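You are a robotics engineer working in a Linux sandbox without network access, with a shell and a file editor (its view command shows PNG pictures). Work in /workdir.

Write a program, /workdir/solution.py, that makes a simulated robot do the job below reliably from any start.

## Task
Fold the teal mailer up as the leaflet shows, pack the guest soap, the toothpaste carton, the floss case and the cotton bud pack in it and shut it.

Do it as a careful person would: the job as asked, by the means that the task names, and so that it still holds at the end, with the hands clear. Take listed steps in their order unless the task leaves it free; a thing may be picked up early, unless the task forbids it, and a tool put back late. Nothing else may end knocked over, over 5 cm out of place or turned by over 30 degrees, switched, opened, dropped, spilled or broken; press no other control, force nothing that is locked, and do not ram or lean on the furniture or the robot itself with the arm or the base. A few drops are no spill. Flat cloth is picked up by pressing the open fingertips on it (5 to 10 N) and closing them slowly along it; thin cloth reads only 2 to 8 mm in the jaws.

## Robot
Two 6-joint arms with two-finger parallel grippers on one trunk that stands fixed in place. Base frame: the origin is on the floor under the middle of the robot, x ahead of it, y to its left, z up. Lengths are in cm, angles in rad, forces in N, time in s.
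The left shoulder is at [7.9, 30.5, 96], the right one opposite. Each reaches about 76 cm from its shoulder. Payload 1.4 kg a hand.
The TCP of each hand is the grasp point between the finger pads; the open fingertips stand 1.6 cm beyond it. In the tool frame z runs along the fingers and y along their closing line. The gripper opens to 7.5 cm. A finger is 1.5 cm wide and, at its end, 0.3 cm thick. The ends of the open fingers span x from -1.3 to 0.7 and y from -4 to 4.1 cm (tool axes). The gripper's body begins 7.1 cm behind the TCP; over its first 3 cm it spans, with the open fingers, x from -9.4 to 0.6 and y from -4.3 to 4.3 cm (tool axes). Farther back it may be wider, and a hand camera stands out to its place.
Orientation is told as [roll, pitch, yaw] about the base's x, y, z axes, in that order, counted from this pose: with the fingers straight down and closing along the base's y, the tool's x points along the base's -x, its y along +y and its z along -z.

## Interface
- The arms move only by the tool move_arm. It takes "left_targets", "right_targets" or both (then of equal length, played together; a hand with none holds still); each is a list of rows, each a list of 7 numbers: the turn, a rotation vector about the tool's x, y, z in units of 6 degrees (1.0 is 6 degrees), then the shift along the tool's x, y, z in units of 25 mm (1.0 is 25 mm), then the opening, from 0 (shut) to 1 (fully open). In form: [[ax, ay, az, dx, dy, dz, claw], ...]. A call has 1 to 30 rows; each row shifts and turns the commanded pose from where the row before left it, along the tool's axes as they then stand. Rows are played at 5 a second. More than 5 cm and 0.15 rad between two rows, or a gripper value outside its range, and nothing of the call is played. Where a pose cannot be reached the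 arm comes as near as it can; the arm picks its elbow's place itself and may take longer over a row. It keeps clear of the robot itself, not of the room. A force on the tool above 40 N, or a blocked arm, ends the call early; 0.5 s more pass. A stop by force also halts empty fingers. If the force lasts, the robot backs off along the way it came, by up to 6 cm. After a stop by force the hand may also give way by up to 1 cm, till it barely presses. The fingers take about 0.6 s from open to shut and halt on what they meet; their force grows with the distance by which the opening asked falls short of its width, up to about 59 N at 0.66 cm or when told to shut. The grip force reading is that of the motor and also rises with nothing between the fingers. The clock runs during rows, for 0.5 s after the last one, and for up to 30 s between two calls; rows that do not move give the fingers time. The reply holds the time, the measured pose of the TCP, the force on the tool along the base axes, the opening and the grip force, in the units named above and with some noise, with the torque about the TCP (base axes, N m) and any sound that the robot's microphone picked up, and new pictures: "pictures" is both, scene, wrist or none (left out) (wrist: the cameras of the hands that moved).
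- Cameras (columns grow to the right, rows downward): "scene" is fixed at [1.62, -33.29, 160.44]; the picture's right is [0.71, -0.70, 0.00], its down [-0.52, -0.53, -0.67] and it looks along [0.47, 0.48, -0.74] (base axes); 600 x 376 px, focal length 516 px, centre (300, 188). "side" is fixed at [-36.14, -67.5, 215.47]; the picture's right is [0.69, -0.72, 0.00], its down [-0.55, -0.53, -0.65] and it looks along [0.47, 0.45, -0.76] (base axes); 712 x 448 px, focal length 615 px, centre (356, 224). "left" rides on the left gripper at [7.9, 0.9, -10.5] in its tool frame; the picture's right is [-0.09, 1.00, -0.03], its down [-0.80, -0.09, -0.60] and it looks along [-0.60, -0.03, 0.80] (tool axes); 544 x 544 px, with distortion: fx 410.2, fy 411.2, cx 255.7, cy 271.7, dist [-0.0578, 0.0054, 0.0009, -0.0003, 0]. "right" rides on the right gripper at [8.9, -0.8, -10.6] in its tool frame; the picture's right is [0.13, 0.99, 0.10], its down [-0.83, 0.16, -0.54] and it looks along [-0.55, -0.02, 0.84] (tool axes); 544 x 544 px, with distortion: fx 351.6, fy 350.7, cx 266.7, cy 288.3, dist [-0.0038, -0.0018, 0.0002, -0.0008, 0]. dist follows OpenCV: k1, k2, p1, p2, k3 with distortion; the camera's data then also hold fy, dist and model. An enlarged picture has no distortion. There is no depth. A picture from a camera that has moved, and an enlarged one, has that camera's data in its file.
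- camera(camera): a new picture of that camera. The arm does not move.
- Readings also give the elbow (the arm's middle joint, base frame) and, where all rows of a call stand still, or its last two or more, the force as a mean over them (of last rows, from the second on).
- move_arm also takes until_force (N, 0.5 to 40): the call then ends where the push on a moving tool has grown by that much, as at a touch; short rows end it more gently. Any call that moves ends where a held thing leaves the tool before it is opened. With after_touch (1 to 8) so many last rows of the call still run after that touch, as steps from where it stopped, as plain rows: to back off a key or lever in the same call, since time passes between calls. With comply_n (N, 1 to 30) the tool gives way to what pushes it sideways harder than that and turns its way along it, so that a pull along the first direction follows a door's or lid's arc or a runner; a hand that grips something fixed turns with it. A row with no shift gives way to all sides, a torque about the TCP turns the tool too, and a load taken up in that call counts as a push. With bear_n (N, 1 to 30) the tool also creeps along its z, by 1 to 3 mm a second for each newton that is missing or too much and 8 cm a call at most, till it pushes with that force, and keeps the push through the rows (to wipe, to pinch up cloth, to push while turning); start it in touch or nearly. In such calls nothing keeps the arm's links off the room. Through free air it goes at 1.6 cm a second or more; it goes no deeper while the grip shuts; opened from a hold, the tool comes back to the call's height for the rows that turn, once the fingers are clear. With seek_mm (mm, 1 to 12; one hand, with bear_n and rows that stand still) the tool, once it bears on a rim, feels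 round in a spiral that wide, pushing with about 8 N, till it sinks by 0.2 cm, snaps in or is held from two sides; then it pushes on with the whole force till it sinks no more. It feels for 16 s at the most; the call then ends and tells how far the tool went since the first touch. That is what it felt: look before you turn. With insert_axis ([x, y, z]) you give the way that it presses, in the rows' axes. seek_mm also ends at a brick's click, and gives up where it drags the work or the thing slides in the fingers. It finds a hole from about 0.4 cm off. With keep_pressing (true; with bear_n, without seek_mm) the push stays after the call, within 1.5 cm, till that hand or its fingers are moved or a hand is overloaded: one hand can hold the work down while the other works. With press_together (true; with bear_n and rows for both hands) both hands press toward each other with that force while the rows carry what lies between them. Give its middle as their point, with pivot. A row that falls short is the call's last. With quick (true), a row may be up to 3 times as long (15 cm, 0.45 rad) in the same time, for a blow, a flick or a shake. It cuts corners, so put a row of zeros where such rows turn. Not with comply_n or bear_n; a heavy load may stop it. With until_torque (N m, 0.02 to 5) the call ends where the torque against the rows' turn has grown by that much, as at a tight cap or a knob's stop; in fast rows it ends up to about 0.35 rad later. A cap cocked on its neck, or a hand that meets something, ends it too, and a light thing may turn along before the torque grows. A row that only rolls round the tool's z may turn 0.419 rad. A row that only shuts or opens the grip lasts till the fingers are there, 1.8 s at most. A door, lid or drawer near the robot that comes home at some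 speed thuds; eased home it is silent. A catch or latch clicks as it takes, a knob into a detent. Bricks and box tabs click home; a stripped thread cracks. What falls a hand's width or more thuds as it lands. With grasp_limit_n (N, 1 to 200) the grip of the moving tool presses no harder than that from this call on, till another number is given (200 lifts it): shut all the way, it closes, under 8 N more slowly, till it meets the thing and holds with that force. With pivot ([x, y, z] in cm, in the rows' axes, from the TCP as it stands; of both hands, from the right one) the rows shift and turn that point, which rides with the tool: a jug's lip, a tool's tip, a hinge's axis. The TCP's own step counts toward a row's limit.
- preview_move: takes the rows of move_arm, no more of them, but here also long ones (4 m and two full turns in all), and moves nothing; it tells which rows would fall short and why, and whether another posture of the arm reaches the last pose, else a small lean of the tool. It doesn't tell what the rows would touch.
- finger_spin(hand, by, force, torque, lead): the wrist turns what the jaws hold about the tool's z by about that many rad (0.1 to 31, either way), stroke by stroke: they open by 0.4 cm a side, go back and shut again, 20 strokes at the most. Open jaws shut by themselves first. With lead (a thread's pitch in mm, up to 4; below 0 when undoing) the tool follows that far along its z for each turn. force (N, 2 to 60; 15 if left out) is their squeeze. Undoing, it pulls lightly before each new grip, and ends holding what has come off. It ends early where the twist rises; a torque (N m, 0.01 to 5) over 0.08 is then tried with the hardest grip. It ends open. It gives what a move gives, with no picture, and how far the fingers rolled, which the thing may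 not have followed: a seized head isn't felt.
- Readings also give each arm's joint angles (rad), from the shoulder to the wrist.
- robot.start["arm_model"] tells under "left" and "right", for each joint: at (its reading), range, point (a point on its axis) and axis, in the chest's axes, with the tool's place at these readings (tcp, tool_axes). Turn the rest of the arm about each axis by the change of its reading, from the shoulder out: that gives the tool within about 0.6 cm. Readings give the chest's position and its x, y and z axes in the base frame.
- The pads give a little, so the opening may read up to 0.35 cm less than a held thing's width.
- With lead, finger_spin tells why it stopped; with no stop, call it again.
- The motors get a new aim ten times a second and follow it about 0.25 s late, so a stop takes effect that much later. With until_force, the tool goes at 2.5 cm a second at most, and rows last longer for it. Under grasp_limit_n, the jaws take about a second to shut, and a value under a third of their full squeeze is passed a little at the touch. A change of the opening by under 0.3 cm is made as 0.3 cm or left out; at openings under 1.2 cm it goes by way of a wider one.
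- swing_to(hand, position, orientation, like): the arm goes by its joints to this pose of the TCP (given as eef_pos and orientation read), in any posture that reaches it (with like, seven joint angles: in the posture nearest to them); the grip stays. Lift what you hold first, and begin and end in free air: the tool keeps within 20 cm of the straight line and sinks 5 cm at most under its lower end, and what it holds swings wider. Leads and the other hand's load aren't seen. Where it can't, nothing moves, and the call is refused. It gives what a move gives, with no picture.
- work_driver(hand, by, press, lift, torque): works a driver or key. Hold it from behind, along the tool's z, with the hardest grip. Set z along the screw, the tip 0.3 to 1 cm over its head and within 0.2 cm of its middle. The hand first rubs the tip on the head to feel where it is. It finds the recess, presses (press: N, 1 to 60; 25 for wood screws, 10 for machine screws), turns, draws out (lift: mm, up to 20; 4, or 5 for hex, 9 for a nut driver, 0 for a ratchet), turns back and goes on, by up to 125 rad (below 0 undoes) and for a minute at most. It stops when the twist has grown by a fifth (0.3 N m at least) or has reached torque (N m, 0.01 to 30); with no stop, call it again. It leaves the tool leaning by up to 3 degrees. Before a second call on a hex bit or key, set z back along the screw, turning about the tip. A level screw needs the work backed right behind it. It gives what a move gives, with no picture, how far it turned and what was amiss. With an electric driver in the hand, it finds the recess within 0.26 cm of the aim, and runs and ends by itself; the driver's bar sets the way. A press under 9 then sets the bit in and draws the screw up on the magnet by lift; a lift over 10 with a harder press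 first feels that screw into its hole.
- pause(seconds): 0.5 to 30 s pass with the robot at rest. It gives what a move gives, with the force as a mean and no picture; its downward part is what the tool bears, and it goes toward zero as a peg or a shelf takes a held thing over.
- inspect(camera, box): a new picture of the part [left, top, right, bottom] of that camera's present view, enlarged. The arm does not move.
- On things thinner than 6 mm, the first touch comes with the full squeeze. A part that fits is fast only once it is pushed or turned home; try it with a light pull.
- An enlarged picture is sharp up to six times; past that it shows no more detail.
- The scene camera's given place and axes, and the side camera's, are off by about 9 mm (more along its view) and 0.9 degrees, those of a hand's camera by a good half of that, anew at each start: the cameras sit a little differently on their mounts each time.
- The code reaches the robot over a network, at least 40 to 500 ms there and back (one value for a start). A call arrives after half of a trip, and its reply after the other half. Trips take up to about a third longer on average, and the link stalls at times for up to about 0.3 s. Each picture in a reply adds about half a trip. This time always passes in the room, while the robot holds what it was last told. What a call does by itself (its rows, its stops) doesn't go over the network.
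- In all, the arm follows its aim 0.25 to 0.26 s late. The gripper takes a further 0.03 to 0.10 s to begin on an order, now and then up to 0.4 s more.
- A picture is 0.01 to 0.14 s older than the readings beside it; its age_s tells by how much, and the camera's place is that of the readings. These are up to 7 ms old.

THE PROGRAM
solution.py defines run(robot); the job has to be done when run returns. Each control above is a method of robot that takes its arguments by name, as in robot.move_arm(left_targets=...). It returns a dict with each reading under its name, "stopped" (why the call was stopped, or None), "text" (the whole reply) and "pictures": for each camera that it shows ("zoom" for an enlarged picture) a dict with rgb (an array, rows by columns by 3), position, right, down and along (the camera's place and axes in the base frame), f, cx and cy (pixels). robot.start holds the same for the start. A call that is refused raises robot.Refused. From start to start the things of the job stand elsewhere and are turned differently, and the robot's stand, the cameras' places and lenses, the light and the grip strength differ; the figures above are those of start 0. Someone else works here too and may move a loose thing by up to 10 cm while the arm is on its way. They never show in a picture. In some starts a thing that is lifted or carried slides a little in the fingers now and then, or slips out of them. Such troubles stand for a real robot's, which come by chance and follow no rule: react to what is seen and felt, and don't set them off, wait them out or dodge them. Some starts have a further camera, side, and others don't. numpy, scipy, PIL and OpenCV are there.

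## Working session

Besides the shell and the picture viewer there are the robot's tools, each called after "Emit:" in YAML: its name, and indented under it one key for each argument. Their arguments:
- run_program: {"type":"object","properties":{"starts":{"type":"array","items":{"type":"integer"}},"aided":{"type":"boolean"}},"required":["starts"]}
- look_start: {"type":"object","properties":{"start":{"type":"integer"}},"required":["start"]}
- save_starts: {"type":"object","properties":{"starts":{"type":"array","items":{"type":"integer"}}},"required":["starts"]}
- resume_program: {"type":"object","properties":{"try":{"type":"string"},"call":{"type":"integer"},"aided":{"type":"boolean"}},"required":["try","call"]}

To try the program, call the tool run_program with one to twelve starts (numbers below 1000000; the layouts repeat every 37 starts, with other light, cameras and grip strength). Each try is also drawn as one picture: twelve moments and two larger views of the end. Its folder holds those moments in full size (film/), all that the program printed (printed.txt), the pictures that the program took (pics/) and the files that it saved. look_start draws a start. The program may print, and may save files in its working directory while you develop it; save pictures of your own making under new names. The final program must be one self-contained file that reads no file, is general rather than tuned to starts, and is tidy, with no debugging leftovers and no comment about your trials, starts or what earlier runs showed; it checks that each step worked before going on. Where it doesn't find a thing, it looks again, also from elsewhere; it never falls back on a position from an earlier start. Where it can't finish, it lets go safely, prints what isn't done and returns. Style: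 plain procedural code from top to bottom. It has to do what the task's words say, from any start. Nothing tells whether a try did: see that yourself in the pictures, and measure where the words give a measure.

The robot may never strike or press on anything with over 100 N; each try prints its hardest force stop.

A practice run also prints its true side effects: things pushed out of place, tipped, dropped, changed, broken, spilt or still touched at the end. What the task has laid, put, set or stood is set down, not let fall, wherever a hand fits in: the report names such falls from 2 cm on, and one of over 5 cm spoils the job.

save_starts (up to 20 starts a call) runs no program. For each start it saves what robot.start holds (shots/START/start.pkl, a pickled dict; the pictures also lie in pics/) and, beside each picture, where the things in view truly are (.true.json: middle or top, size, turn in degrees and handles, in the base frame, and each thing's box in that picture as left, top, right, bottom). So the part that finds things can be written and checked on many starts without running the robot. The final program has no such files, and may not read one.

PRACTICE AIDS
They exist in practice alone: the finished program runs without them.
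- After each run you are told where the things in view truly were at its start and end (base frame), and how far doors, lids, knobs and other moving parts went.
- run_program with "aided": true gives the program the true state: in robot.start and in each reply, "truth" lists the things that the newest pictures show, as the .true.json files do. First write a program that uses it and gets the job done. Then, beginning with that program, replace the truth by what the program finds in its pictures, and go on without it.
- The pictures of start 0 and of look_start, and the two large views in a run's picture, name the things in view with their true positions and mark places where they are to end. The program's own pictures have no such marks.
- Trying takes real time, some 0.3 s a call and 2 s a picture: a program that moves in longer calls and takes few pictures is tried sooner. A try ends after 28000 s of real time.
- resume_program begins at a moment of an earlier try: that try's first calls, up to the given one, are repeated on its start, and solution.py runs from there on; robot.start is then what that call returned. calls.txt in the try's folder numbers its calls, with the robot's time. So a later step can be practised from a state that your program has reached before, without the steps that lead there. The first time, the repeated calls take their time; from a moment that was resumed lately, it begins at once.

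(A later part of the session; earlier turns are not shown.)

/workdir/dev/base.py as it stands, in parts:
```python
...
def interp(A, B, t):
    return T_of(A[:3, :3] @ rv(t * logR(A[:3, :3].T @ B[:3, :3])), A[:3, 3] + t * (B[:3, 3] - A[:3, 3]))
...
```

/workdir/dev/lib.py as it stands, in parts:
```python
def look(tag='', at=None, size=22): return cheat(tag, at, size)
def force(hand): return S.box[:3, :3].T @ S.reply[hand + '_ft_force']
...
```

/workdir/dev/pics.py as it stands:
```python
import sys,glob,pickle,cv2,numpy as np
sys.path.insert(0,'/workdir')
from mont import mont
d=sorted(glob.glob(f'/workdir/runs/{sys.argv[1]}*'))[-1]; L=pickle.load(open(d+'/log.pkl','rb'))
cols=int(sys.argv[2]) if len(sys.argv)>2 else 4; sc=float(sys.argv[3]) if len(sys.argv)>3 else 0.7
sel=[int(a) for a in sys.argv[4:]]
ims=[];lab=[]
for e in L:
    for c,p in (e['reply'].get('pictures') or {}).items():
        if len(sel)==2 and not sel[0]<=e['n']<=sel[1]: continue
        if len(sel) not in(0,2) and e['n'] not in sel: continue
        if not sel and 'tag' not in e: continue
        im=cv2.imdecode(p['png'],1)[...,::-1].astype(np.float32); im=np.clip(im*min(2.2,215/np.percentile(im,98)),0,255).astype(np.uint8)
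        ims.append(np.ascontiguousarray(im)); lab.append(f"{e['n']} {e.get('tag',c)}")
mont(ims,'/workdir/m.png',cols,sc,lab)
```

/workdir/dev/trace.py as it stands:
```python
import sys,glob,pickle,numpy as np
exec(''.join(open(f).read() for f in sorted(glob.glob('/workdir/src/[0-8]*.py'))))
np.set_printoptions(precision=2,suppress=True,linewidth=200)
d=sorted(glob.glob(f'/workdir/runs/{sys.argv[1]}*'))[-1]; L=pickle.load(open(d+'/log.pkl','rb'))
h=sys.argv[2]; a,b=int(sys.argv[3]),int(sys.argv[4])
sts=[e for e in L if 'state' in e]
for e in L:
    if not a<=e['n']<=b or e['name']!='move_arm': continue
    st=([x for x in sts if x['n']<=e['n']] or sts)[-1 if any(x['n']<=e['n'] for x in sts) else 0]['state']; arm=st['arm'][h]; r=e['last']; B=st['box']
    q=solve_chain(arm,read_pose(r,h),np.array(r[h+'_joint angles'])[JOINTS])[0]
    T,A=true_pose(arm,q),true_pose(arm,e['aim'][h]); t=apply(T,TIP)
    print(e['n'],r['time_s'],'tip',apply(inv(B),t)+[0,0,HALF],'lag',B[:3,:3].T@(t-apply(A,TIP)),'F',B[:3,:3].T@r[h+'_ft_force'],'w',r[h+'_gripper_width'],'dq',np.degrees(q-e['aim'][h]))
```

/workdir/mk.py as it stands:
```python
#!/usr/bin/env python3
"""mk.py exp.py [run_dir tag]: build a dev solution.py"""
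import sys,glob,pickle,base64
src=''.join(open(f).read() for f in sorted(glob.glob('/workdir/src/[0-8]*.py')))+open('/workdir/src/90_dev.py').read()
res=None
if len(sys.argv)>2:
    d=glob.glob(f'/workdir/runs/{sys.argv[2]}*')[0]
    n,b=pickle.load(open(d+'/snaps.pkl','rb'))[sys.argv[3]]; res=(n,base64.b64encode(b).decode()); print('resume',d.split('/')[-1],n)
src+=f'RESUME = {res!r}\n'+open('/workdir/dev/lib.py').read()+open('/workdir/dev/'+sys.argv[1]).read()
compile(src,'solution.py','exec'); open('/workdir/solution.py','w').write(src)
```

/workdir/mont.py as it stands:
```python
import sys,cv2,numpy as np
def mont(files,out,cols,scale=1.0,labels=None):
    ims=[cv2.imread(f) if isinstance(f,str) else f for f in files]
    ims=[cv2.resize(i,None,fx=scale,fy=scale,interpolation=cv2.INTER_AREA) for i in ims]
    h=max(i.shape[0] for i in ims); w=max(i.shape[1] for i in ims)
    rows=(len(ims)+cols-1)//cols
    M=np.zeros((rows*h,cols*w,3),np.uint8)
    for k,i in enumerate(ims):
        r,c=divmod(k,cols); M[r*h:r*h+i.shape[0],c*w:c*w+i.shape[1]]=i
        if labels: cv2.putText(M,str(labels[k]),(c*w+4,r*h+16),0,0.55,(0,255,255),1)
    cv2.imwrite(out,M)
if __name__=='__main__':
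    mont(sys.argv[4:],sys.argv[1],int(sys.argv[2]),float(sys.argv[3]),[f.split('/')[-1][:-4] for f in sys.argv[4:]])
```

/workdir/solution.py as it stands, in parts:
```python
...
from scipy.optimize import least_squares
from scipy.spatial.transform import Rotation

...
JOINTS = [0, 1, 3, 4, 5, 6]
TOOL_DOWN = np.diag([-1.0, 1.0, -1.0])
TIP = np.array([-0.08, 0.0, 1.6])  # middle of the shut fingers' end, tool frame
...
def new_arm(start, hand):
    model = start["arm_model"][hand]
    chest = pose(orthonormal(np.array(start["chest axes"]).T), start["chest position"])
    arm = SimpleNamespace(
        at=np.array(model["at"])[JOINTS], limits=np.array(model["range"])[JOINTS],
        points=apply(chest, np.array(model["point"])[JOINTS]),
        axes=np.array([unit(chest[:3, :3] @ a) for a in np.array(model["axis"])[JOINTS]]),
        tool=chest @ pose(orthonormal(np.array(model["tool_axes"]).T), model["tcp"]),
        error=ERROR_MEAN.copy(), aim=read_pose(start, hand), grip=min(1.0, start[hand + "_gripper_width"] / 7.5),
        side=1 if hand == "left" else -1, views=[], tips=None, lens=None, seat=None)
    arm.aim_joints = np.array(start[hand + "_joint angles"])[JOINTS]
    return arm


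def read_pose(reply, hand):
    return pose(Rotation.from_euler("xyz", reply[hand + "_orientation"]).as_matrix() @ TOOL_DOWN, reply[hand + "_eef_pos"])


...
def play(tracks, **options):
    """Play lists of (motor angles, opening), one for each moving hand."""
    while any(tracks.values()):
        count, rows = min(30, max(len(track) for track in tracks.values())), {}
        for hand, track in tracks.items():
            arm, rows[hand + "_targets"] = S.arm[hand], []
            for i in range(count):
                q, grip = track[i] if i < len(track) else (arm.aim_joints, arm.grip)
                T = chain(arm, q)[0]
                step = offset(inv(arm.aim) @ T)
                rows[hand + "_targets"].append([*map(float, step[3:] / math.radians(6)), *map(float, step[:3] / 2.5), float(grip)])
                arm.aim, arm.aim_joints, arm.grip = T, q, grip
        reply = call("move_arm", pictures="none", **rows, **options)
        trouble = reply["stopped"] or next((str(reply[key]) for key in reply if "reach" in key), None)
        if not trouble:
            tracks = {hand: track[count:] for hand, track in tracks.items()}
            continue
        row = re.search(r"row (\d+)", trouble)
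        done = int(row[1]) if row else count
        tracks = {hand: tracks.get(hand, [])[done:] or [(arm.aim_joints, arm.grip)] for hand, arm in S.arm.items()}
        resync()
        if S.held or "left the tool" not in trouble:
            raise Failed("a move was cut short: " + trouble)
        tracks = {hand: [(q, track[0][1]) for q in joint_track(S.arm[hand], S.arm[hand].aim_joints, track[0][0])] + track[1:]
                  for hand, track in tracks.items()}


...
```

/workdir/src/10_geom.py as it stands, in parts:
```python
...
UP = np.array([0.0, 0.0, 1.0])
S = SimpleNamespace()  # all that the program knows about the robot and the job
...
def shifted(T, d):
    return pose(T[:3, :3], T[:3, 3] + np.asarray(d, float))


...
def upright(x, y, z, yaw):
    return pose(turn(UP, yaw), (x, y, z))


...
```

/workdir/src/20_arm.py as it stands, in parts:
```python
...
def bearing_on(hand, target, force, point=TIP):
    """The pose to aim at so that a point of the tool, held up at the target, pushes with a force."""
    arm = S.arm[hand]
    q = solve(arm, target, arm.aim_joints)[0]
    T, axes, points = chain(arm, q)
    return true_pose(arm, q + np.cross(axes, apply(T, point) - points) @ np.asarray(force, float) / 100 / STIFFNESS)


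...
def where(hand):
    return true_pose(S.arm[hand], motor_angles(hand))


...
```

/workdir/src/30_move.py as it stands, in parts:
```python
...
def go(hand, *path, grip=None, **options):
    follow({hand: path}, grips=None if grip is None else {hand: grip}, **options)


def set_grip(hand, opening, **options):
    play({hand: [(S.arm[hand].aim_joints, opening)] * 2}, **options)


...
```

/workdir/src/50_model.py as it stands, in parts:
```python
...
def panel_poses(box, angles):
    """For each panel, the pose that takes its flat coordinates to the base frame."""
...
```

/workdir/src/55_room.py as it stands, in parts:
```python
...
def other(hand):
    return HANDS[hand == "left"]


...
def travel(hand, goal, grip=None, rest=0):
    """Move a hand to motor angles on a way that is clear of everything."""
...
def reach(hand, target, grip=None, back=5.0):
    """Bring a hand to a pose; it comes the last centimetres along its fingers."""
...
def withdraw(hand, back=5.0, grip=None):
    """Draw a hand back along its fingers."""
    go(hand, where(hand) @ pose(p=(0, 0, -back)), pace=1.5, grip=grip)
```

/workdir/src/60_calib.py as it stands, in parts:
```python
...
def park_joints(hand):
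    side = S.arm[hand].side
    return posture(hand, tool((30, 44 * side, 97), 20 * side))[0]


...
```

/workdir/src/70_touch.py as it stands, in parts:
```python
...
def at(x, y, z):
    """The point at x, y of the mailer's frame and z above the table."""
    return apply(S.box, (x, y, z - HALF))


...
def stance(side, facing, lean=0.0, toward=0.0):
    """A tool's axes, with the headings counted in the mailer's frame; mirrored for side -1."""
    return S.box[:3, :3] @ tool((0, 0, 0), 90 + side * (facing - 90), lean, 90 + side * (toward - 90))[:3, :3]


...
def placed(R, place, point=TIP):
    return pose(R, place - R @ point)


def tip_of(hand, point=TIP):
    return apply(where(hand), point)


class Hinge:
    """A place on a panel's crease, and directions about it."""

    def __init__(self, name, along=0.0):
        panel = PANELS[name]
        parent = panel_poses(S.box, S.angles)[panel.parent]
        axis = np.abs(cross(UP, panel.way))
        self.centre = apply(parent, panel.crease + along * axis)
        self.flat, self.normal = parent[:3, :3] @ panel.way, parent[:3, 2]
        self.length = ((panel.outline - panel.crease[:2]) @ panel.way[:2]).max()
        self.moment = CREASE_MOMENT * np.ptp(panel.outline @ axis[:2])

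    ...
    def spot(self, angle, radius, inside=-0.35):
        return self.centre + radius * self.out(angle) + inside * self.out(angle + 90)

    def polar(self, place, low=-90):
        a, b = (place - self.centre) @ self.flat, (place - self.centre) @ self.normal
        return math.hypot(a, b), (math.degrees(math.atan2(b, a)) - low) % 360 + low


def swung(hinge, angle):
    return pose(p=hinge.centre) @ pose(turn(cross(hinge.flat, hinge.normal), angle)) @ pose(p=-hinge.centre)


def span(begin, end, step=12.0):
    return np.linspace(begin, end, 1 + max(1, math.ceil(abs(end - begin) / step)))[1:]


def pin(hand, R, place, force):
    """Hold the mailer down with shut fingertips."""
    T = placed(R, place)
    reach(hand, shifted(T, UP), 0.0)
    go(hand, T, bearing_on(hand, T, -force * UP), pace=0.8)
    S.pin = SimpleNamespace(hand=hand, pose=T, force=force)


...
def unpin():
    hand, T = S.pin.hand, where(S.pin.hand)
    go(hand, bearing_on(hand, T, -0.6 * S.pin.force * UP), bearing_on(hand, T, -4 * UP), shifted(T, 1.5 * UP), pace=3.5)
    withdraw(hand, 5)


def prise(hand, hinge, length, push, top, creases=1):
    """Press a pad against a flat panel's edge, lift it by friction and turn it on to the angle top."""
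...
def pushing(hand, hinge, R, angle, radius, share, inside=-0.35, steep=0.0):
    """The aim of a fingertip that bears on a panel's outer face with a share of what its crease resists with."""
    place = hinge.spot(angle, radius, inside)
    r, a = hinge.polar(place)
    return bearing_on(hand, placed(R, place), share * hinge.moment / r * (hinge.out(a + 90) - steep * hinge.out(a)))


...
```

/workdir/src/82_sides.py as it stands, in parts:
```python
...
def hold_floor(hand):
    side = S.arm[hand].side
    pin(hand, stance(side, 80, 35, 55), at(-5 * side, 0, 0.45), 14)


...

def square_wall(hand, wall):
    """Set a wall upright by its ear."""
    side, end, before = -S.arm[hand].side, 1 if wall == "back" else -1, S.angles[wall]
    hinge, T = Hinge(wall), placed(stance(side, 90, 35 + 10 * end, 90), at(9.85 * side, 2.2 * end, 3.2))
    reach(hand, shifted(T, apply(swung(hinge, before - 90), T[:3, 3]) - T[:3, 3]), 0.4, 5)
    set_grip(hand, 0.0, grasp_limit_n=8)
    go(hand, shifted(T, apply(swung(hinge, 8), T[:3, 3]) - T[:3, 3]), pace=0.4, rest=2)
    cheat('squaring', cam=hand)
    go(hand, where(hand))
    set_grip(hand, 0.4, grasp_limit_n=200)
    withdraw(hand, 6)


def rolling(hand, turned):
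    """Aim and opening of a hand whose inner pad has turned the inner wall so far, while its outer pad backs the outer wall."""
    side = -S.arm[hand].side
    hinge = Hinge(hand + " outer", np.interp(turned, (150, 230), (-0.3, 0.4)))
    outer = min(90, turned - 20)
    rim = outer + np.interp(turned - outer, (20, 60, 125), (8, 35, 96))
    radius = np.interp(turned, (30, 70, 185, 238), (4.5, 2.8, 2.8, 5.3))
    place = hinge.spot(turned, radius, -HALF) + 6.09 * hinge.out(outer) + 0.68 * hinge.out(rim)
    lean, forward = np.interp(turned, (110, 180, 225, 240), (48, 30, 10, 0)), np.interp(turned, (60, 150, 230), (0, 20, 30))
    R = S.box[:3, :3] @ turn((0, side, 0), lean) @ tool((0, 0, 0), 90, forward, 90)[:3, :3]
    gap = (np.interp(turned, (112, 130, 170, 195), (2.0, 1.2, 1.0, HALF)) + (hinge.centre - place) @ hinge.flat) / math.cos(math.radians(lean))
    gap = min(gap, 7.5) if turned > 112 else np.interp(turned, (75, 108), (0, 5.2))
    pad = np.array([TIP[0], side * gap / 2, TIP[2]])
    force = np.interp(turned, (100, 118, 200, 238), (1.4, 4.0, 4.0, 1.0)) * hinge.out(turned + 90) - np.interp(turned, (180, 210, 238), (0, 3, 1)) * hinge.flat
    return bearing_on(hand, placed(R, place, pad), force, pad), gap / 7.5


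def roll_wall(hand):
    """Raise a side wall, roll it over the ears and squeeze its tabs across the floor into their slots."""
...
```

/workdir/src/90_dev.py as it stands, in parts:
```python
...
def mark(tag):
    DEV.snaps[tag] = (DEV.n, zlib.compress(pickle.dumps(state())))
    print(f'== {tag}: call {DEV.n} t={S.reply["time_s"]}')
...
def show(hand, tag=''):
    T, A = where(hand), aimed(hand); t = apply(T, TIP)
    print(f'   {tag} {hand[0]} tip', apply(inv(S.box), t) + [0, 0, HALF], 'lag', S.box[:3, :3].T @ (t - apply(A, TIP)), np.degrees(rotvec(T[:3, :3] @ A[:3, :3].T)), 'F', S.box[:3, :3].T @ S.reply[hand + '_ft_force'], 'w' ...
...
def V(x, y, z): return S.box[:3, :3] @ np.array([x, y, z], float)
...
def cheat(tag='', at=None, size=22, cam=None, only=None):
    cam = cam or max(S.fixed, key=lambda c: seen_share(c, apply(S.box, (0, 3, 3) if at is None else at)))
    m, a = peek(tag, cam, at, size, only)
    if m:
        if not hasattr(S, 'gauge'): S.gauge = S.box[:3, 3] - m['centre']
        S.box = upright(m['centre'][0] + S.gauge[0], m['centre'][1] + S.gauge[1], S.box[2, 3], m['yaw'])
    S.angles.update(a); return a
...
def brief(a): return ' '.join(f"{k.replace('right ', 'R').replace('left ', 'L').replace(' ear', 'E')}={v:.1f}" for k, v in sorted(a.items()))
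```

```bash
cd /workdir; python3 - <<'E'
import re
s=open('src/82_sides.py').read()
a=s.index('def square_wall'); b=s.index('def rolling')
s=s[:a]+'''def square_wall(hand, wall):
    """Set a wall upright by its ear."""
    side, end, before = -S.arm[hand].side, 1 if wall == "back" else -1, S.angles[wall]
    hinge, T = Hinge(wall), placed(stance(side, 90, 35 + 10 * end, 90), at(9.85 * side, 2.2 * end, 3.2))
    reach(hand, swung(hinge, before - 90) @ T, 0.4, 5)
    set_grip(hand, 0.0, grasp_limit_n=8)
    go(hand, *[swung(hinge, a - 90) @ T for a in span(before, 92)], bearing_on(hand, swung(hinge, 94) @ T, -2 * UP), pace=0.4, rest=2)
    cheat('squaring', cam=hand); show(hand)
    go(hand, where(hand))
    set_grip(hand, 0.4, grasp_limit_n=200)
    withdraw(hand, 6)


'''+s[b:]
open('src/82_sides.py','w').write(s)
E
cat > dev/x43.py <<'E'
def main(robot):
    hand = 'left'
    prise(hand, Hinge(hand + ' rim', 0), 6.74, 10, 36, 2); look('prised'); mark('prised')
    for wall in ('back', 'front'):
        square_wall(hand, wall); look('squared')
    mark('squared')
    roll_wall(hand); look('out'); mark('out')
E
./mk.py x43.py 063 ears
```

```text
resume 063_start12 279
```

Emit:
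resume_program:
  try: "063_start12"
  call: 279
  aided: true

```text
start 12: the program ran to its end; ended at 714 s after 21 calls; force stops 0; side effects: kit box is still touched; kit box left back ear is still touched; picture: runs/064_start12/film.png
truly, at the start (base frame, cm): teal mailer middle [43.4, -0.2, 73.6], turned -156.0 degrees; guest soap middle [31.8, -34.0, 74.5], turned 145.0 degrees; teal mailer inside top [43.6, -0.6, 73.8], turned -156.0 degrees; toothpaste carton middle [44.9, 27.2, 74.5], turned 177.0 degrees; floss case middle [40.2, -30.4, 74.3], turned -172.0 degrees; cotton bud pack middle [28.5, 38.1, 74.4], turned 172.0 degrees; teal mailer right front ear middle [28.3, 2.8, 73.6], turned to -0.0 degrees (shut 90.0, open 0.0); teal mailer front wall middle [39.8, 8.0, 73.6], turned to 0.0 degrees (shut 90.0, open 0.0); teal mailer right back ear middle [35.4, -13.3, 73.6], turned to 0.0 degrees (shut 90.0, open 0.0); teal mailer right wall top middle [28.0, -6.9, 73.6], turned to 0.0 degrees (shut 90.0, open 0.0); teal mailer right outer wall middle [31.1, -5.6, 73.6], turned to -0.0 degrees (shut 90.0, open 0.0); teal mailer right inner wall middle [25.0, -8.3, 73.6], turned to 0.0 degrees (shut 90.0, open 0.0); teal mailer right lid wing middle [40.1, -21.1, 73.6], turned to 0.0 degrees (shut 90.0, open 0.0); teal mailer back wall middle [47.0, -8.4, 73.6], turned to -0.0 degrees (shut 90.0, open 0.0); teal mailer left front ear middle [51.4, 13.0, 73.6], turned to -0.0 degrees (shut 90.0, open 0.0); teal mailer lid middle [50.5, -16.4, 73.6], turned to -0.0 degrees (shut 90.0, open 0.0)
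truly, at the end (base frame, cm): teal mailer middle [41.5, 0.6, 73.6], turned -87.0 degrees; guest soap middle [31.8, -34.0, 74.5], turned 145.0 degrees; teal mailer inside top [41.9, 0.6, 73.8], turned -87.0 degrees; toothpaste carton middle [44.1, 47.5, 74.5], turned 180.0 degrees; floss case middle [40.2, -30.4, 74.3], turned -172.0 degrees; cotton bud pack middle [28.5, 38.1, 74.4], turned 172.0 degrees; teal mailer left back ear middle [45.5, 10.8, 77.3], turned to 91.0 degrees (shut 90.0, open 0.0); teal mailer right front ear middle [38.1, -9.5, 77.0], turned to 91.0 degrees (shut 90.0, open 0.0); teal mailer right back ear middle [46.4, -9.1, 77.3], turned to 91.7 degrees (shut 90.0, open 0.0); teal mailer left front ear middle [37.2, 10.3, 77.0], turned to 92.7 degrees (shut 90.0, open 0.0); teal mailer left outer wall middle [40.9, 14.0, 73.6], turned to 0.0 degrees (shut 90.0, open 0.0); teal mailer front wall middle [35.0, 0.3, 76.6], turned to 78.8 degrees (shut 90.0, open 0.0); teal mailer right outer wall middle [42.1, -12.8, 73.6], turned to 0.0 degrees (shut 90.0, open 0.0); teal mailer left wall top middle [40.7, 17.4, 73.6], turned to -0.3 degrees (shut 90.0, open 0.0); teal mailer back wall middle [48.5, 0.9, 76.5], turned to 69.8 degrees (shut 90.0, open 0.0); teal mailer left lid wing middle [52.5, 12.6, 84.0], turned to 0.0 degrees (shut 90.0, open 0.0)
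truly, parts that move: teal mailer right front ear turns from 90 (shut) to 0 (open) degrees: -0 at the start, -9.9 to 172 on the way, 91 at the end; teal mailer front wall turns from 90 (shut) to 0 (open) degrees: 0 at the start, 0 to 85.8 on the way, 78.8 at the end; teal mailer right back ear turns from 90 (shut) to 0 (open) degrees: 0 at the start, -12.9 to 171 on the way, 91.7 at the end; teal mailer right wall top turns from 90 (shut) to 0 (open) degrees: 0 at the start, 0 to 0.4 on the way, 0.3 at the end; teal mailer right outer wall turns from 90 (shut) to 0 (open) degrees: -0 at the start, -0 to 0.2 on the way, 0 at the end; teal mailer right inner wall turns from 90 (shut) to 0 (open) degrees: 0 at the start, 0 to 0 on the way, -0 at the end; teal mailer right lid wing turns from 90 (shut) to 0 (open) degrees: 0 at the start, 0 to 0.1 on the way, 0.1 at the end; teal mailer back wall turns from 90 (shut) to 0 (open) degrees: -0 at the start, -0 to 84.4 on the way, 69.8 at the end
 3/6.4 5/6.4 8/6.4 10/6.4 13/6.4 17/6.4 19/6.4 23/6.4 30/6.5 36/6.5 42/6.5   prise 0.7
[297] prised ([41.5, 0.6, 73.6], -87.0, 0) Linner=10.1
== prised: call 297 t=708.2
Traceback (most recent call last):
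  File "solution.py", line 1231, in run
    main(robot)
    ~~~~^^^^^^^
  File "solution.py", line 1286, in main
    square_wall(hand, wall); look('squared')
    ~~~~~~~~~~~^^^^^^^^^^^^
  File "solution.py", line 1113, in square_wall
    go(hand, *[swung(hinge, a - 90) @ T for a in span(before, 92)], bearing_on(hand, swung(hinge, 94) @ T, -2 * UP), pace=0.4, rest=2)
    ~~^^^^^^^^^^^^^^^^^^^^^^^^^^^^^^^^^^^^^^^^^^^^^^^^^^^^^^^^^^^^^^^^^^^^^^^^^^^^^^^^^^^^^^^^^^^^^^^^^^^^^^^^^^^^^^^^^^^^^^^^^^^^^^^^
  File "solution.py", line 293, in go
    follow({hand: path}, grips=None if grip is None else {hand: grip}, **options)
    ~~~~~~^^^^^^^^^^^^^^^^^^^^^^^^^^^^^^^^^^^^^^^^^^^^^^^^^^^^^^^^^^^^^^^^^^^^^^^
  File "solution.py", line 286, in follow
    raise Failed(f"the {hand} hand cannot reach {np.round(goal[:3, 3], 1)}")
<run_path>.Failed: the left hand cannot reach [ 8.  46.9 79.5]
```

```bash
cd /workdir; sed -i 's/swung(hinge, 94) @ T/swung(hinge, 4) @ T/' src/82_sides.py
cat > dev/dry.py <<'E'
"""dry run of solution.py (dev build) with an ideal robot"""
import sys,pickle,zlib,base64,traceback,io,contextlib
G={}; exec(open('/workdir/solution.py').read(),G); S=G['S']; np=G['np']
vars(S).update(pickle.loads(zlib.decompress(base64.b64decode(G['RESUME'][1])))); S.balls={}
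def call(name,**a):
    for h,arm in S.arm.items():
        T=G['chain'](arm,arm.aim_joints)[0]; q=np.zeros(7); q[G['JOINTS']]=arm.aim_joints
        S.reply.update({h+'_eef_pos':T[:3,3],h+'_orientation':G['Rotation'].from_matrix(T[:3,:3]@G['TOOL_DOWN']).as_euler('xyz'),h+'_joint angles':q,h+'_gripper_width':max(0.3,7.5*arm.grip)})
    S.reply['stopped']=None; S.balls={}
    for h in S.arm:
        if h+'_targets' in a:
            g=G['gaps'](h,S.arm[h].aim_joints,S.arm[h].grip)
            if g[1]<1.5 or g[4]<0: print('TIGHT',h,g,traceback.extract_stack()[-5].name,file=sys.stderr)
    return S.reply
G['call']=call; G['cheat']=lambda *a,**k:S.angles; G['peek']=lambda *a,**k:(None,S.angles)
try:
    with contextlib.redirect_stdout(io.StringIO()): G['main'](None)
    print('dry ok')
except Exception as e:
    print('DRY FAIL',repr(e),[f'{f.name}:{f.lineno}' for f in traceback.extract_tb(e.__traceback__)][1:])
E
cat > dev/x43.py <<'E'
def main(robot):
    hand = 'left'
    for wall in ('back', 'front'):
        square_wall(hand, wall); look('squared')
    mark('squared')
    roll_wall(hand); look('out'); mark('out')
E
./mk.py x43.py 064 prised; python3 dev/dry.py
```

```text
resume 064_start12 297
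dry ok
```

Emit:
resume_program:
  try: "064_start12"
  call: 297
  aided: true

```text
start 12: the program ran to its end; ended at 763 s after 34 calls; force stops 0; side effects: kit box is still touched; picture: runs/065_start12/film.png
truly, at the start (base frame, cm): teal mailer middle [43.4, -0.2, 73.6], turned -156.0 degrees; guest soap middle [31.8, -34.0, 74.5], turned 145.0 degrees; teal mailer inside top [43.6, -0.6, 73.8], turned -156.0 degrees; toothpaste carton middle [44.9, 27.2, 74.5], turned 177.0 degrees; floss case middle [40.2, -30.4, 74.3], turned -172.0 degrees; cotton bud pack middle [28.5, 38.1, 74.4], turned 172.0 degrees; teal mailer right front ear middle [28.3, 2.8, 73.6], turned to -0.0 degrees (shut 90.0, open 0.0); teal mailer front wall middle [39.8, 8.0, 73.6], turned to 0.0 degrees (shut 90.0, open 0.0); teal mailer right back ear middle [35.4, -13.3, 73.6], turned to 0.0 degrees (shut 90.0, open 0.0); teal mailer right wall top middle [28.0, -6.9, 73.6], turned to 0.0 degrees (shut 90.0, open 0.0); teal mailer right outer wall middle [31.1, -5.6, 73.6], turned to -0.0 degrees (shut 90.0, open 0.0); teal mailer right inner wall middle [25.0, -8.3, 73.6], turned to 0.0 degrees (shut 90.0, open 0.0); teal mailer right lid wing middle [40.1, -21.1, 73.6], turned to 0.0 degrees (shut 90.0, open 0.0); teal mailer back wall middle [47.0, -8.4, 73.6], turned to -0.0 degrees (shut 90.0, open 0.0); teal mailer left front ear middle [51.4, 13.0, 73.6], turned to -0.0 degrees (shut 90.0, open 0.0); teal mailer lid middle [50.5, -16.4, 73.6], turned to -0.0 degrees (shut 90.0, open 0.0)
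truly, at the end (base frame, cm): teal mailer middle [41.6, 0.5, 73.6], turned -88.0 degrees; guest soap middle [31.8, -34.0, 74.5], turned 145.0 degrees; teal mailer inside top [42.0, 0.5, 73.8], turned -88.0 degrees; toothpaste carton middle [44.1, 47.5, 74.5], turned 180.0 degrees; floss case middle [40.2, -30.4, 74.3], turned -172.0 degrees; cotton bud pack middle [28.5, 38.1, 74.4], turned 172.0 degrees; teal mailer left wall top middle [41.2, 10.6, 79.8], turned to 79.6 degrees (shut 90.0, open 0.0); teal mailer right front ear middle [38.6, -9.5, 76.6], turned to 91.0 degrees (shut 90.0, open 0.0); teal mailer left front ear middle [37.9, 10.4, 76.6], turned to 89.5 degrees (shut 90.0, open 0.0); teal mailer right back ear middle [45.3, -9.3, 76.7], turned to 91.7 degrees (shut 90.0, open 0.0); teal mailer left inner wall middle [41.3, 10.2, 76.9], turned to 99.6 degrees (shut 90.0, open 0.0); teal mailer left outer wall middle [41.2, 10.9, 76.7], turned to 89.6 degrees (shut 90.0, open 0.0); teal mailer front wall middle [35.6, 0.3, 76.7], turned to 87.8 degrees (shut 90.0, open 0.0); teal mailer right outer wall middle [42.1, -12.9, 73.6], turned to 0.1 degrees (shut 90.0, open 0.0); teal mailer left back ear middle [44.6, 10.7, 76.7], turned to 89.6 degrees (shut 90.0, open 0.0); teal mailer back wall middle [47.6, 0.7, 76.7], turned to 87.7 degrees (shut 90.0, open 0.0)
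truly, parts that move: teal mailer right front ear turns from 90 (shut) to 0 (open) degrees: -0 at the start, -0 to 91 on the way, 91 at the end; teal mailer front wall turns from 90 (shut) to 0 (open) degrees: 0 at the start, 0 to 92.3 on the way, 87.8 at the end; teal mailer right back ear turns from 90 (shut) to 0 (open) degrees: 0 at the start, 0 to 91.8 on the way, 91.7 at the end; teal mailer right wall top turns from 90 (shut) to 0 (open) degrees: 0 at the start, 0 to 0.3 on the way, 0.3 at the end; teal mailer right outer wall turns from 90 (shut) to 0 (open) degrees: -0 at the start, -0 to 0.1 on the way, 0.1 at the end; teal mailer right inner wall turns from 90 (shut) to 0 (open) degrees: 0 at the start, 0 to 0 on the way, 0 at the end; teal mailer right lid wing turns from 90 (shut) to 0 (open) degrees: 0 at the start, 0 to 0 on the way, 0 at the end; teal mailer back wall turns from 90 (shut) to 0 (open) degrees: -0 at the start, -0 to 92.3 on the way, 87.7 at the end
[302] squaring ([41.6, 0.6, 73.6], -88.0, 0) back=92.3 LbackE=91.3
    l tip [-9.99  1.86  3.23] lag [0.35 0.97 1.22] [-1.17 -1.63  0.52] F [-0.2   0.01  3.2 ] w 0.24
[306] squared ([41.6, 0.6, 73.6], -88.0, 0) back=84.9
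[311] squaring ([41.6, 0.6, 73.6], -88.0, 0) front=92.3 LfrontE=90.0
    l tip [-10.14  -2.12   3.12] lag [-0.01  0.32  0.67] [ 0.23 -1.15  0.3 ] F [-1.31 -0.15  3.7 ] w 0.27
[315] squared ([41.6, 0.6, 73.6], -88.0, 0) front=86.6
== squared: call 315 t=734.2
[321] rolled ([41.6, 0.6, 73.6], -88.0, 0) LfrontE=92.1 Linner=57.5 Louter=89.9 Lrim=94.5
   squeeze 12 2.67
   squeeze 24 1.59
   squeeze 36 0.89
  ~~ 326 ['heard: click, click']
[327] down ([41.6, 0.5, 73.6], -88.0, 0) back=87.4 front=87.5 LbackE=89.7 LfrontE=89.7 Linner=100.6 Lrim=79.8
[331] out ([41.6, 0.5, 73.6], -88.0, 0) Linner=99.6
== out: call 331 t=763.1
```

```bash
cd /workdir; cat > src/84_lid.py <<'E'
# ---------------------------------------------------------------- the lid

def hold_front(hand):
    side = S.arm[hand].side

    def grip():
        return placed(stance(side, 0, 20, 0), at(-3 * side, -5.9, 2.0))

    reach(hand, grip(), 0.35, 6)
    set_grip(hand, 0.0, grasp_limit_n=30)
    S.box = upright(41, 0, S.box[2, 3], -90)
    go(hand, shifted(grip(), 0.3 * UP), grip(), pace=0.7, rest=1)
    go(hand, bearing_on(hand, grip(), -12 * UP), pace=0.7, rest=1)


def let_go(hand, opening=0.4, back=6.0):
    go(hand, where(hand))
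    set_grip(hand, opening, grasp_limit_n=200)
    withdraw(hand, back)


def fold_wing(hand, top):
    name, side = hand + " wing", -S.arm[hand].side
    angle, lid = S.angles[name], S.angles["lid"]

    def hinge(a):
        return Hinge(name, 17.8, lid=lid + np.interp(a, (0, 12, 60, 90, 150), (0, 12, 12, 4, -11)))

    def axes(a):
        return stance(side, *[np.interp(a, (40, 165), pair) for pair in ((135, 60), (60, 60), (180, 133))])

    def aim(a, share):
        return pushing(hand, hinge(a), axes(a), a, 4.3, share, -0.6)

    reach(hand, placed(axes(angle), hinge(angle).spot(angle, 4.3, -2.2)), 0.0, 3)
    go(hand, aim(angle - 5, 0), *[aim(a, 1.1) for a in span(angle, top)], pace=0.7, rest=4)
    cheat('over', cam=hand)
    go(hand, *[aim(a, 0) for a in span(top, 62)], pace=1.2)
    withdraw(hand, 5)


E
python3 - <<'E'
s=open('/workdir/src/70_touch.py').read()
s=s.replace("def __init__(self, name, along=0.0):","def __init__(self, name, along=0.0, **angles):").replace("parent = panel_poses(S.box, S.angles)[panel.parent]","parent = panel_poses(S.box, S.angles | angles)[panel.parent]")
open('/workdir/src/70_touch.py','w').write(s)
E
cat > dev/x44.py <<'E'
def main(robot):
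    travel('left', park_joints('left')); unpin(); travel('right', park_joints('right')); look('end'); mark('leftside')
    hand = 'right'
    hold_floor(other(hand)); look('pinned')
    prise(hand, Hinge(hand + ' rim', 0), 6.74, 10, 36, 2); look('prised')
    roll_wall(hand); look('out')
    travel(hand, park_joints(hand)); unpin(); travel(other(hand), park_joints(other(hand))); look('end'); mark('sides')
    for hand in ('right', 'left'):
        o = other(hand)
        hold_front(o); look('held', (0, 5, 10), 16)
        fold_wing(hand, 178); cheat('', cam=hand)
        travel(hand, park_joints(hand))
        let_go(o, 0.35); look('free', (0, 5, 10), 16)
        travel(o, park_joints(o))
    look('end'); mark('wings')
E
./mk.py x44.py 065 out; python3 dev/dry.py
```

```text
resume 065_start12 331
dry ok
```

Emit:
resume_program:
  try: "065_start12"
  call: 331
  aided: true

```text
start 12: the program ran to its end; ended at 932 s after 88 calls; force stops 0; side effects: none; picture: runs/066_start12/film.png
truly, at the start (base frame, cm): teal mailer middle [43.4, -0.2, 73.6], turned -156.0 degrees; guest soap middle [31.8, -34.0, 74.5], turned 145.0 degrees; teal mailer inside top [43.6, -0.6, 73.8], turned -156.0 degrees; toothpaste carton middle [44.9, 27.2, 74.5], turned 177.0 degrees; floss case middle [40.2, -30.4, 74.3], turned -172.0 degrees; cotton bud pack middle [28.5, 38.1, 74.4], turned 172.0 degrees; teal mailer right front ear middle [28.3, 2.8, 73.6], turned to -0.0 degrees (shut 90.0, open 0.0); teal mailer front wall middle [39.8, 8.0, 73.6], turned to 0.0 degrees (shut 90.0, open 0.0); teal mailer right back ear middle [35.4, -13.3, 73.6], turned to 0.0 degrees (shut 90.0, open 0.0); teal mailer right wall top middle [28.0, -6.9,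 73.6], turned to 0.0 degrees (shut 90.0, open 0.0); teal mailer right outer wall middle [31.1, -5.6, 73.6], turned to -0.0 degrees (shut 90.0, open 0.0); teal mailer right inner wall middle [25.0, -8.3, 73.6], turned to 0.0 degrees (shut 90.0, open 0.0); teal mailer right lid wing middle [40.1, -21.1, 73.6], turned to 0.0 degrees (shut 90.0, open 0.0); teal mailer back wall middle [47.0, -8.4, 73.6], turned to -0.0 degrees (shut 90.0, open 0.0); teal mailer left front ear middle [51.4, 13.0, 73.6], turned to -0.0 degrees (shut 90.0, open 0.0); teal mailer lid middle [50.5, -16.4, 73.6], turned to -0.0 degrees (shut 90.0, open 0.0)
truly, at the end (base frame, cm): teal mailer middle [40.4, 0.1, 73.6], turned -91.0 degrees; guest soap middle [31.8, -34.0, 74.5], turned 145.0 degrees; teal mailer inside top [40.8, 0.1, 73.8], turned -91.0 degrees; toothpaste carton middle [44.1, 47.5, 74.5], turned 180.0 degrees; floss case middle [40.2, -30.4, 74.3], turned -172.0 degrees; cotton bud pack middle [28.5, 38.1, 74.4], turned 172.0 degrees; teal mailer left wall top middle [40.5, 10.2, 79.8], turned to 79.7 degrees (shut 90.0, open 0.0); teal mailer right wall top middle [40.3, -9.9, 79.8], turned to 80.3 degrees (shut 90.0, open 0.0); teal mailer left lid wing middle [46.5, 9.1, 86.0], turned to 94.5 degrees (shut 90.0, open 0.0); teal mailer right lid wing middle [46.3, -9.0, 86.0], turned to 93.3 degrees (shut 90.0, open 0.0); teal mailer right front ear middle [37.0, -9.8, 76.6], turned to 89.6 degrees (shut 90.0, open 0.0); teal mailer left outer wall middle [40.5, 10.5, 76.7], turned to 89.6 degrees (shut 90.0, open 0.0); teal mailer right outer wall middle [40.3, -10.2, 76.7], turned to 89.6 degrees (shut 90.0, open 0.0); teal mailer left inner wall middle [40.5, 9.8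, 76.9], turned to 99.6 degrees (shut 90.0, open 0.0); teal mailer right inner wall middle [40.3, -9.5, 76.8], turned to 98.9 degrees (shut 90.0, open 0.0); teal mailer left back ear middle [43.8, 10.1, 76.6], turned to 89.5 degrees (shut 90.0, open 0.0)
truly, parts that move: teal mailer right front ear turns from 90 (shut) to 0 (open) degrees: -0 at the start, -0 to 92.1 on the way, 89.6 at the end; teal mailer front wall turns from 90 (shut) to 0 (open) degrees: 0 at the start, 0 to 92.3 on the way, 89.7 at the end; teal mailer right back ear turns from 90 (shut) to 0 (open) degrees: 0 at the start, 0 to 91.7 on the way, 89.5 at the end; teal mailer right wall top turns from 90 (shut) to 0 (open) degrees: 0 at the start, -0.3 to 98.9 on the way, 80.3 at the end; teal mailer right outer wall turns from 90 (shut) to 0 (open) degrees: -0 at the start, -0 to 90.5 on the way, 89.6 at the end; teal mailer right inner wall turns from 90 (shut) to 0 (open) degrees: 0 at the start, 0 to 110.9 on the way, 98.9 at the end; teal mailer right lid wing turns from 90 (shut) to 0 (open) degrees: 0 at the start, 0 to 172 on the way, 93.3 at the end; teal mailer back wall turns from 90 (shut) to 0 (open) degrees: -0 at the start, -0 to 92.3 on the way, 89.2 at the end
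[336] end ([41.6, 0.5, 73.6], -88.0, 0) 
== leftside: call 336 t=774.5
[340] pinned ([41.6, 0.6, 73.6], -88.0, 0) 
 4/6.3 7/6.3 9/6.3 13/6.4 16/6.3 19/6.4 21/6.4 27/6.4 34/6.4 40/6.4   prise 0.5
[357] prised ([41.6, 0.6, 73.6], -88.0, 0) Rinner=9.9
[363] rolled ([41.6, 0.6, 73.6], -88.0, 0) RfrontE=92.1 Rinner=52.4 Router=90.4 Rrim=98.9
   squeeze 12 2.81
   squeeze 24 2.38
   squeeze 36 0.89
  ~~ 368 ['heard: click, click']
[369] down ([41.6, 0.6, 73.6], -88.0, 0) RbackE=89.6 RfrontE=89.6 Rinner=100.1 Rrim=80.3
[373] out ([41.6, 0.6, 73.6], -88.0, 0) front=89.3 Rinner=98.9
[378] end ([41.6, 0.7, 73.6], -88.0, 0) 
== sides: call 378 t=848.6
[384] held ([41.0, 0.2, 73.6], -89.0, 0) back=89.4 front=89.9
[389] over ([41.0, 0.2, 73.6], -89.0, 0) lid=-28.8 Rwing=172.0
[392]  ([41.0, 0.2, 73.6], -89.0, 0) Rwing=93.4
[397] free ([41.1, 0.1, 73.6], -89.0, 0) lid=-20.5
[404] held ([40.4, 0.1, 73.6], -90.0, 0) 
[409] over ([40.4, 0.1, 73.6], -90.0, 0) Lwing=172.0 lid=-33.3
[412]  ([40.4, 0.1, 73.6], -90.0, 0) Lwing=94.6
[417] free ([40.4, 0.1, 73.6], -91.0, 0) lid=-20.6
[419] end ([40.4, 0.1, 73.6], -91.0, 0) 
== wings: call 419 t=932.0
```

```bash
cd /workdir; cat > dev/x45.py <<'E'
def main(robot):
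    hand, o = 'right', 'left'
    pin(o, stance(1, 90, 52, 0), at(-10.0, 0, 6.45), 15); look('pinned', (0, 0, 8), 16); show(o); mark('pinned'); print(brief(S.angles))
    way = [(S.angles['lid'], S.angles['flap']), (0, 86), (15, 96), (30, 103), (45, 109), (54, 114), (62, 112), (70, 106)]
    r = 4.2
    def aim(th, ph, share, inside=-0.5):
        h = Hinge('flap', 0, lid=th)
        R = stance(1, *[np.interp(th + ph, (60, 160), p) for p in zip((160, 50, 175), (180, 55, 105))])
        return bearing_on(hand, placed(R, h.spot(ph, r, inside)), -share * h.moment / r / math.sin(math.radians(ph)) * h.flat)
    reach(hand, aim(*way[0], 0, -2), 0.0, 3); go(hand, aim(*way[0], 0), pace=0.7)
    for w in way[1:]:
        go(hand, aim(*w, 0.9), pace=0.7, rest=1); look(str(w), (0, 0, 8), 16); cheat('', cam=hand); h = Hinge('flap', 0); print('   r', np.round(h.polar(tip_of(hand)), 1), force(hand))
    mark('tucked')
    go(hand, where(hand), shifted(where(hand), V(0, -2.5, 1)), pace=0.5); look('released', (0, 0, 8), 16); cheat('', cam=hand)
    call('pause', seconds=10); cheat('', cam=hand); mark('released')
E
./mk.py x45.py 066 wings; python3 dev/dry.py
```

```text
resume 066_start12 419
dry ok
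```

Emit:
resume_program:
  try: "066_start12"
  call: 419
  aided: true

```text
start 12: the program ran to its end; ended at 974 s after 33 calls; force stops 0; side effects: kit box left roll is still touched; picture: runs/067_start12/film.png
truly, at the start (base frame, cm): teal mailer middle [43.4, -0.2, 73.6], turned -156.0 degrees; guest soap middle [31.8, -34.0, 74.5], turned 145.0 degrees; teal mailer inside top [43.6, -0.6, 73.8], turned -156.0 degrees; toothpaste carton middle [44.9, 27.2, 74.5], turned 177.0 degrees; floss case middle [40.2, -30.4, 74.3], turned -172.0 degrees; cotton bud pack middle [28.5, 38.1, 74.4], turned 172.0 degrees; teal mailer right front ear middle [28.3, 2.8, 73.6], turned to -0.0 degrees (shut 90.0, open 0.0); teal mailer front wall middle [39.8, 8.0, 73.6], turned to 0.0 degrees (shut 90.0, open 0.0); teal mailer right back ear middle [35.4, -13.3, 73.6], turned to 0.0 degrees (shut 90.0, open 0.0); teal mailer right wall top middle [28.0, -6.9, 73.6], turned to 0.0 degrees (shut 90.0, open 0.0); teal mailer right outer wall middle [31.1, -5.6, 73.6], turned to -0.0 degrees (shut 90.0, open 0.0); teal mailer right inner wall middle [25.0, -8.3, 73.6], turned to 0.0 degrees (shut 90.0, open 0.0); teal mailer right lid wing middle [40.1, -21.1, 73.6], turned to 0.0 degrees (shut 90.0, open 0.0); teal mailer back wall middle [47.0, -8.4, 73.6], turned to -0.0 degrees (shut 90.0, open 0.0); teal mailer left front ear middle [51.4, 13.0, 73.6], turned to -0.0 degrees (shut 90.0, open 0.0); teal mailer lid middle [50.5, -16.4, 73.6], turned to -0.0 degrees (shut 90.0, open 0.0)
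truly, at the end (base frame, cm): teal mailer middle [40.4, 0.1, 73.6], turned -91.0 degrees; guest soap middle [31.8, -34.0, 74.5], turned 145.0 degrees; teal mailer inside top [40.8, 0.1, 73.8], turned -91.0 degrees; toothpaste carton middle [44.1, 47.5, 74.5], turned 180.0 degrees; floss case middle [40.2, -30.4, 74.3], turned -172.0 degrees; cotton bud pack middle [28.5, 38.1, 74.4], turned 172.0 degrees; teal mailer left wall top middle [40.5, 10.1, 79.8], turned to 79.7 degrees (shut 90.0, open 0.0); teal mailer left outer wall middle [40.5, 10.5, 76.7], turned to 89.9 degrees (shut 90.0, open 0.0); teal mailer left inner wall middle [40.5, 9.8, 76.8], turned to 99.5 degrees (shut 90.0, open 0.0); teal mailer left back ear middle [43.8, 10.1, 76.5], turned to 89.6 degrees (shut 90.0, open 0.0); teal mailer front wall middle [34.5, 0.2, 76.7], turned to 89.7 degrees (shut 90.0, open 0.0); teal mailer left front ear middle [37.2, 10.2, 76.6], turned to 89.6 degrees (shut 90.0, open 0.0); teal mailer left lid wing middle [45.7, 9.1, 86.0], turned to 94.5 degrees (shut 90.0, open 0.0); teal mailer right front ear middle [37.0, -9.8, 76.6], turned to 89.6 degrees (shut 90.0, open 0.0); teal mailer back wall middle [46.3, 0.1, 76.7], turned to 90.6 degrees (shut 90.0, open 0.0); teal mailer right wall top middle [40.3, -9.9, 79.8], turned to 80.3 degrees (shut 90.0, open 0.0)
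truly, parts that move: teal mailer right front ear turns from 90 (shut) to 0 (open) degrees: -0 at the start, -0 to 92.1 on the way, 89.6 at the end; teal mailer front wall turns from 90 (shut) to 0 (open) degrees: 0 at the start, 0 to 90 on the way, 89.7 at the end; teal mailer right back ear turns from 90 (shut) to 0 (open) degrees: 0 at the start, 0 to 91.7 on the way, 89.5 at the end; teal mailer right wall top turns from 90 (shut) to 0 (open) degrees: 0 at the start, -0.3 to 98.9 on the way, 80.3 at the end; teal mailer right outer wall turns from 90 (shut) to 0 (open) degrees: -0 at the start, -0 to 90.5 on the way, 89.6 at the end; teal mailer right inner wall turns from 90 (shut) to 0 (open) degrees: 0 at the start, 0 to 110.9 on the way, 98.9 at the end; teal mailer right lid wing turns from 90 (shut) to 0 (open) degrees: 0 at the start, 0 to 172 on the way, 93.3 at the end; teal mailer back wall turns from 90 (shut) to 0 (open) degrees: -0 at the start, -0 to 90.8 on the way, 90.6 at the end
[423] pinned ([40.4, 0.1, 73.6], -91.0, 0) 
    l tip [-10.23   0.45   6.39] lag [2.91 1.29 6.13] [-12.19   0.33   0.69] F [ 0.53 -1.79 15.8 ] w 0.0
== pinned: call 423 t=939.9
back=89.3 flap=69.9 front=89.7 LbackE=89.5 LfrontE=89.6 Linner=99.5 Louter=89.9 Lrim=79.7 Lwing=94.5 lid=-20.6 RbackE=89.5 RfrontE=89.6 Rinner=98.9 Router=89.6 Rrim=80.3 Rwing=93.3
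[428] (0, 86) ([40.4, 0.1, 73.6], -91.0, 0) back=90.8 flap=72.7 lid=-15.8
[429]  ([40.4, 0.1, 73.6], -91.0, 0) 
   r [  8.5 114.5] [-1.84  2.17  0.1 ]
[431] (15, 96) ([40.4, 0.1, 73.6], -91.0, 0) 
[432]  ([40.4, 0.1, 73.6], -91.0, 0) 
   r [ 11.9 122.9] [ 0.49  0.61 -0.1 ]
[434] (30, 103) ([40.4, 0.1, 73.6], -91.0, 0) 
[435]  ([40.4, 0.1, 73.6], -91.0, 0) 
   r [ 13.7 126.9] [ 0.11 -0.3   0.9 ]
[437] (45, 109) ([40.4, 0.1, 73.6], -91.0, 0) 
[438]  ([40.4, 0.1, 73.6], -91.0, 0) 
   r [ 15.5 133.7] [ 0.31 -0.49  0.1 ]
[440] (54, 114) ([40.4, 0.1, 73.6], -91.0, 0) 
[441]  ([40.4, 0.1, 73.6], -91.0, 0) 
   r [ 16.1 138.3] [ 0.92 -1.08  0.1 ]
[443] (62, 112) ([40.4, 0.1, 73.6], -91.0, 0) 
[444]  ([40.4, 0.1, 73.6], -91.0, 0) 
   r [ 16.9 140.9] [-0.91  0.28  0.5 ]
[446] (70, 106) ([40.4, 0.1, 73.6], -91.0, 0) 
[447]  ([40.4, 0.1, 73.6], -91.0, 0) 
   r [ 17.8 143.3] [ 0.11 -0.3   0.9 ]
== tucked: call 447 t=961.0
[449] released ([40.4, 0.1, 73.6], -91.0, 0) 
[450]  ([40.4, 0.1, 73.6], -91.0, 0) 
[452]  ([40.4, 0.1, 73.6], -91.0, 0) 
== released: call 452 t=974.1
```

```bash
cd /workdir; python3 dev/pics.py 067 4 0.7 423 431; python3 dev/trace.py 067 right 424 430
```

```text
424 944.2 tip [ 2.38  7.75 23.21] lag [ 0.08 -0.35  0.09] F [ 0.86 -3.19 -0.6 ] w 0.0 dq [ 0.23 -0.91  1.02 -0.17  0.67  0.77]
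425 945.4 tip [-0.09  8.06 21.61] lag [-0.09 -0.24  0.42] F [ 0.82 -1.39 -0.5 ] w 0.0 dq [ 0.21 -1.03  0.9  -0.56  0.11  0.37]
426 946.6 tip [-0.12  7.33 20.02] lag [-0.13  0.02 -0.05] F [-0.33  1.69  0.9 ] w 0.0 dq [ 0.13 -0.08  0.34 -0.67  0.11  0.37]
427 949.8 tip [ 1.2   0.43 15.91] lag [-0.04 -0.16 -0.09] F [-1.84  2.17  0.1 ] w 0.0 dq [ 0.22 -0.03  0.13  0.07  0.23  0.34]
430 952.0 tip [ 1.26 -2.52 13.66] lag [-0.22 -0.2  -0.21] F [ 0.49  0.61 -0.1 ] w 0.0 dq [ 0.35  0.46 -0.42  0.46 -0.02  0.51]
```

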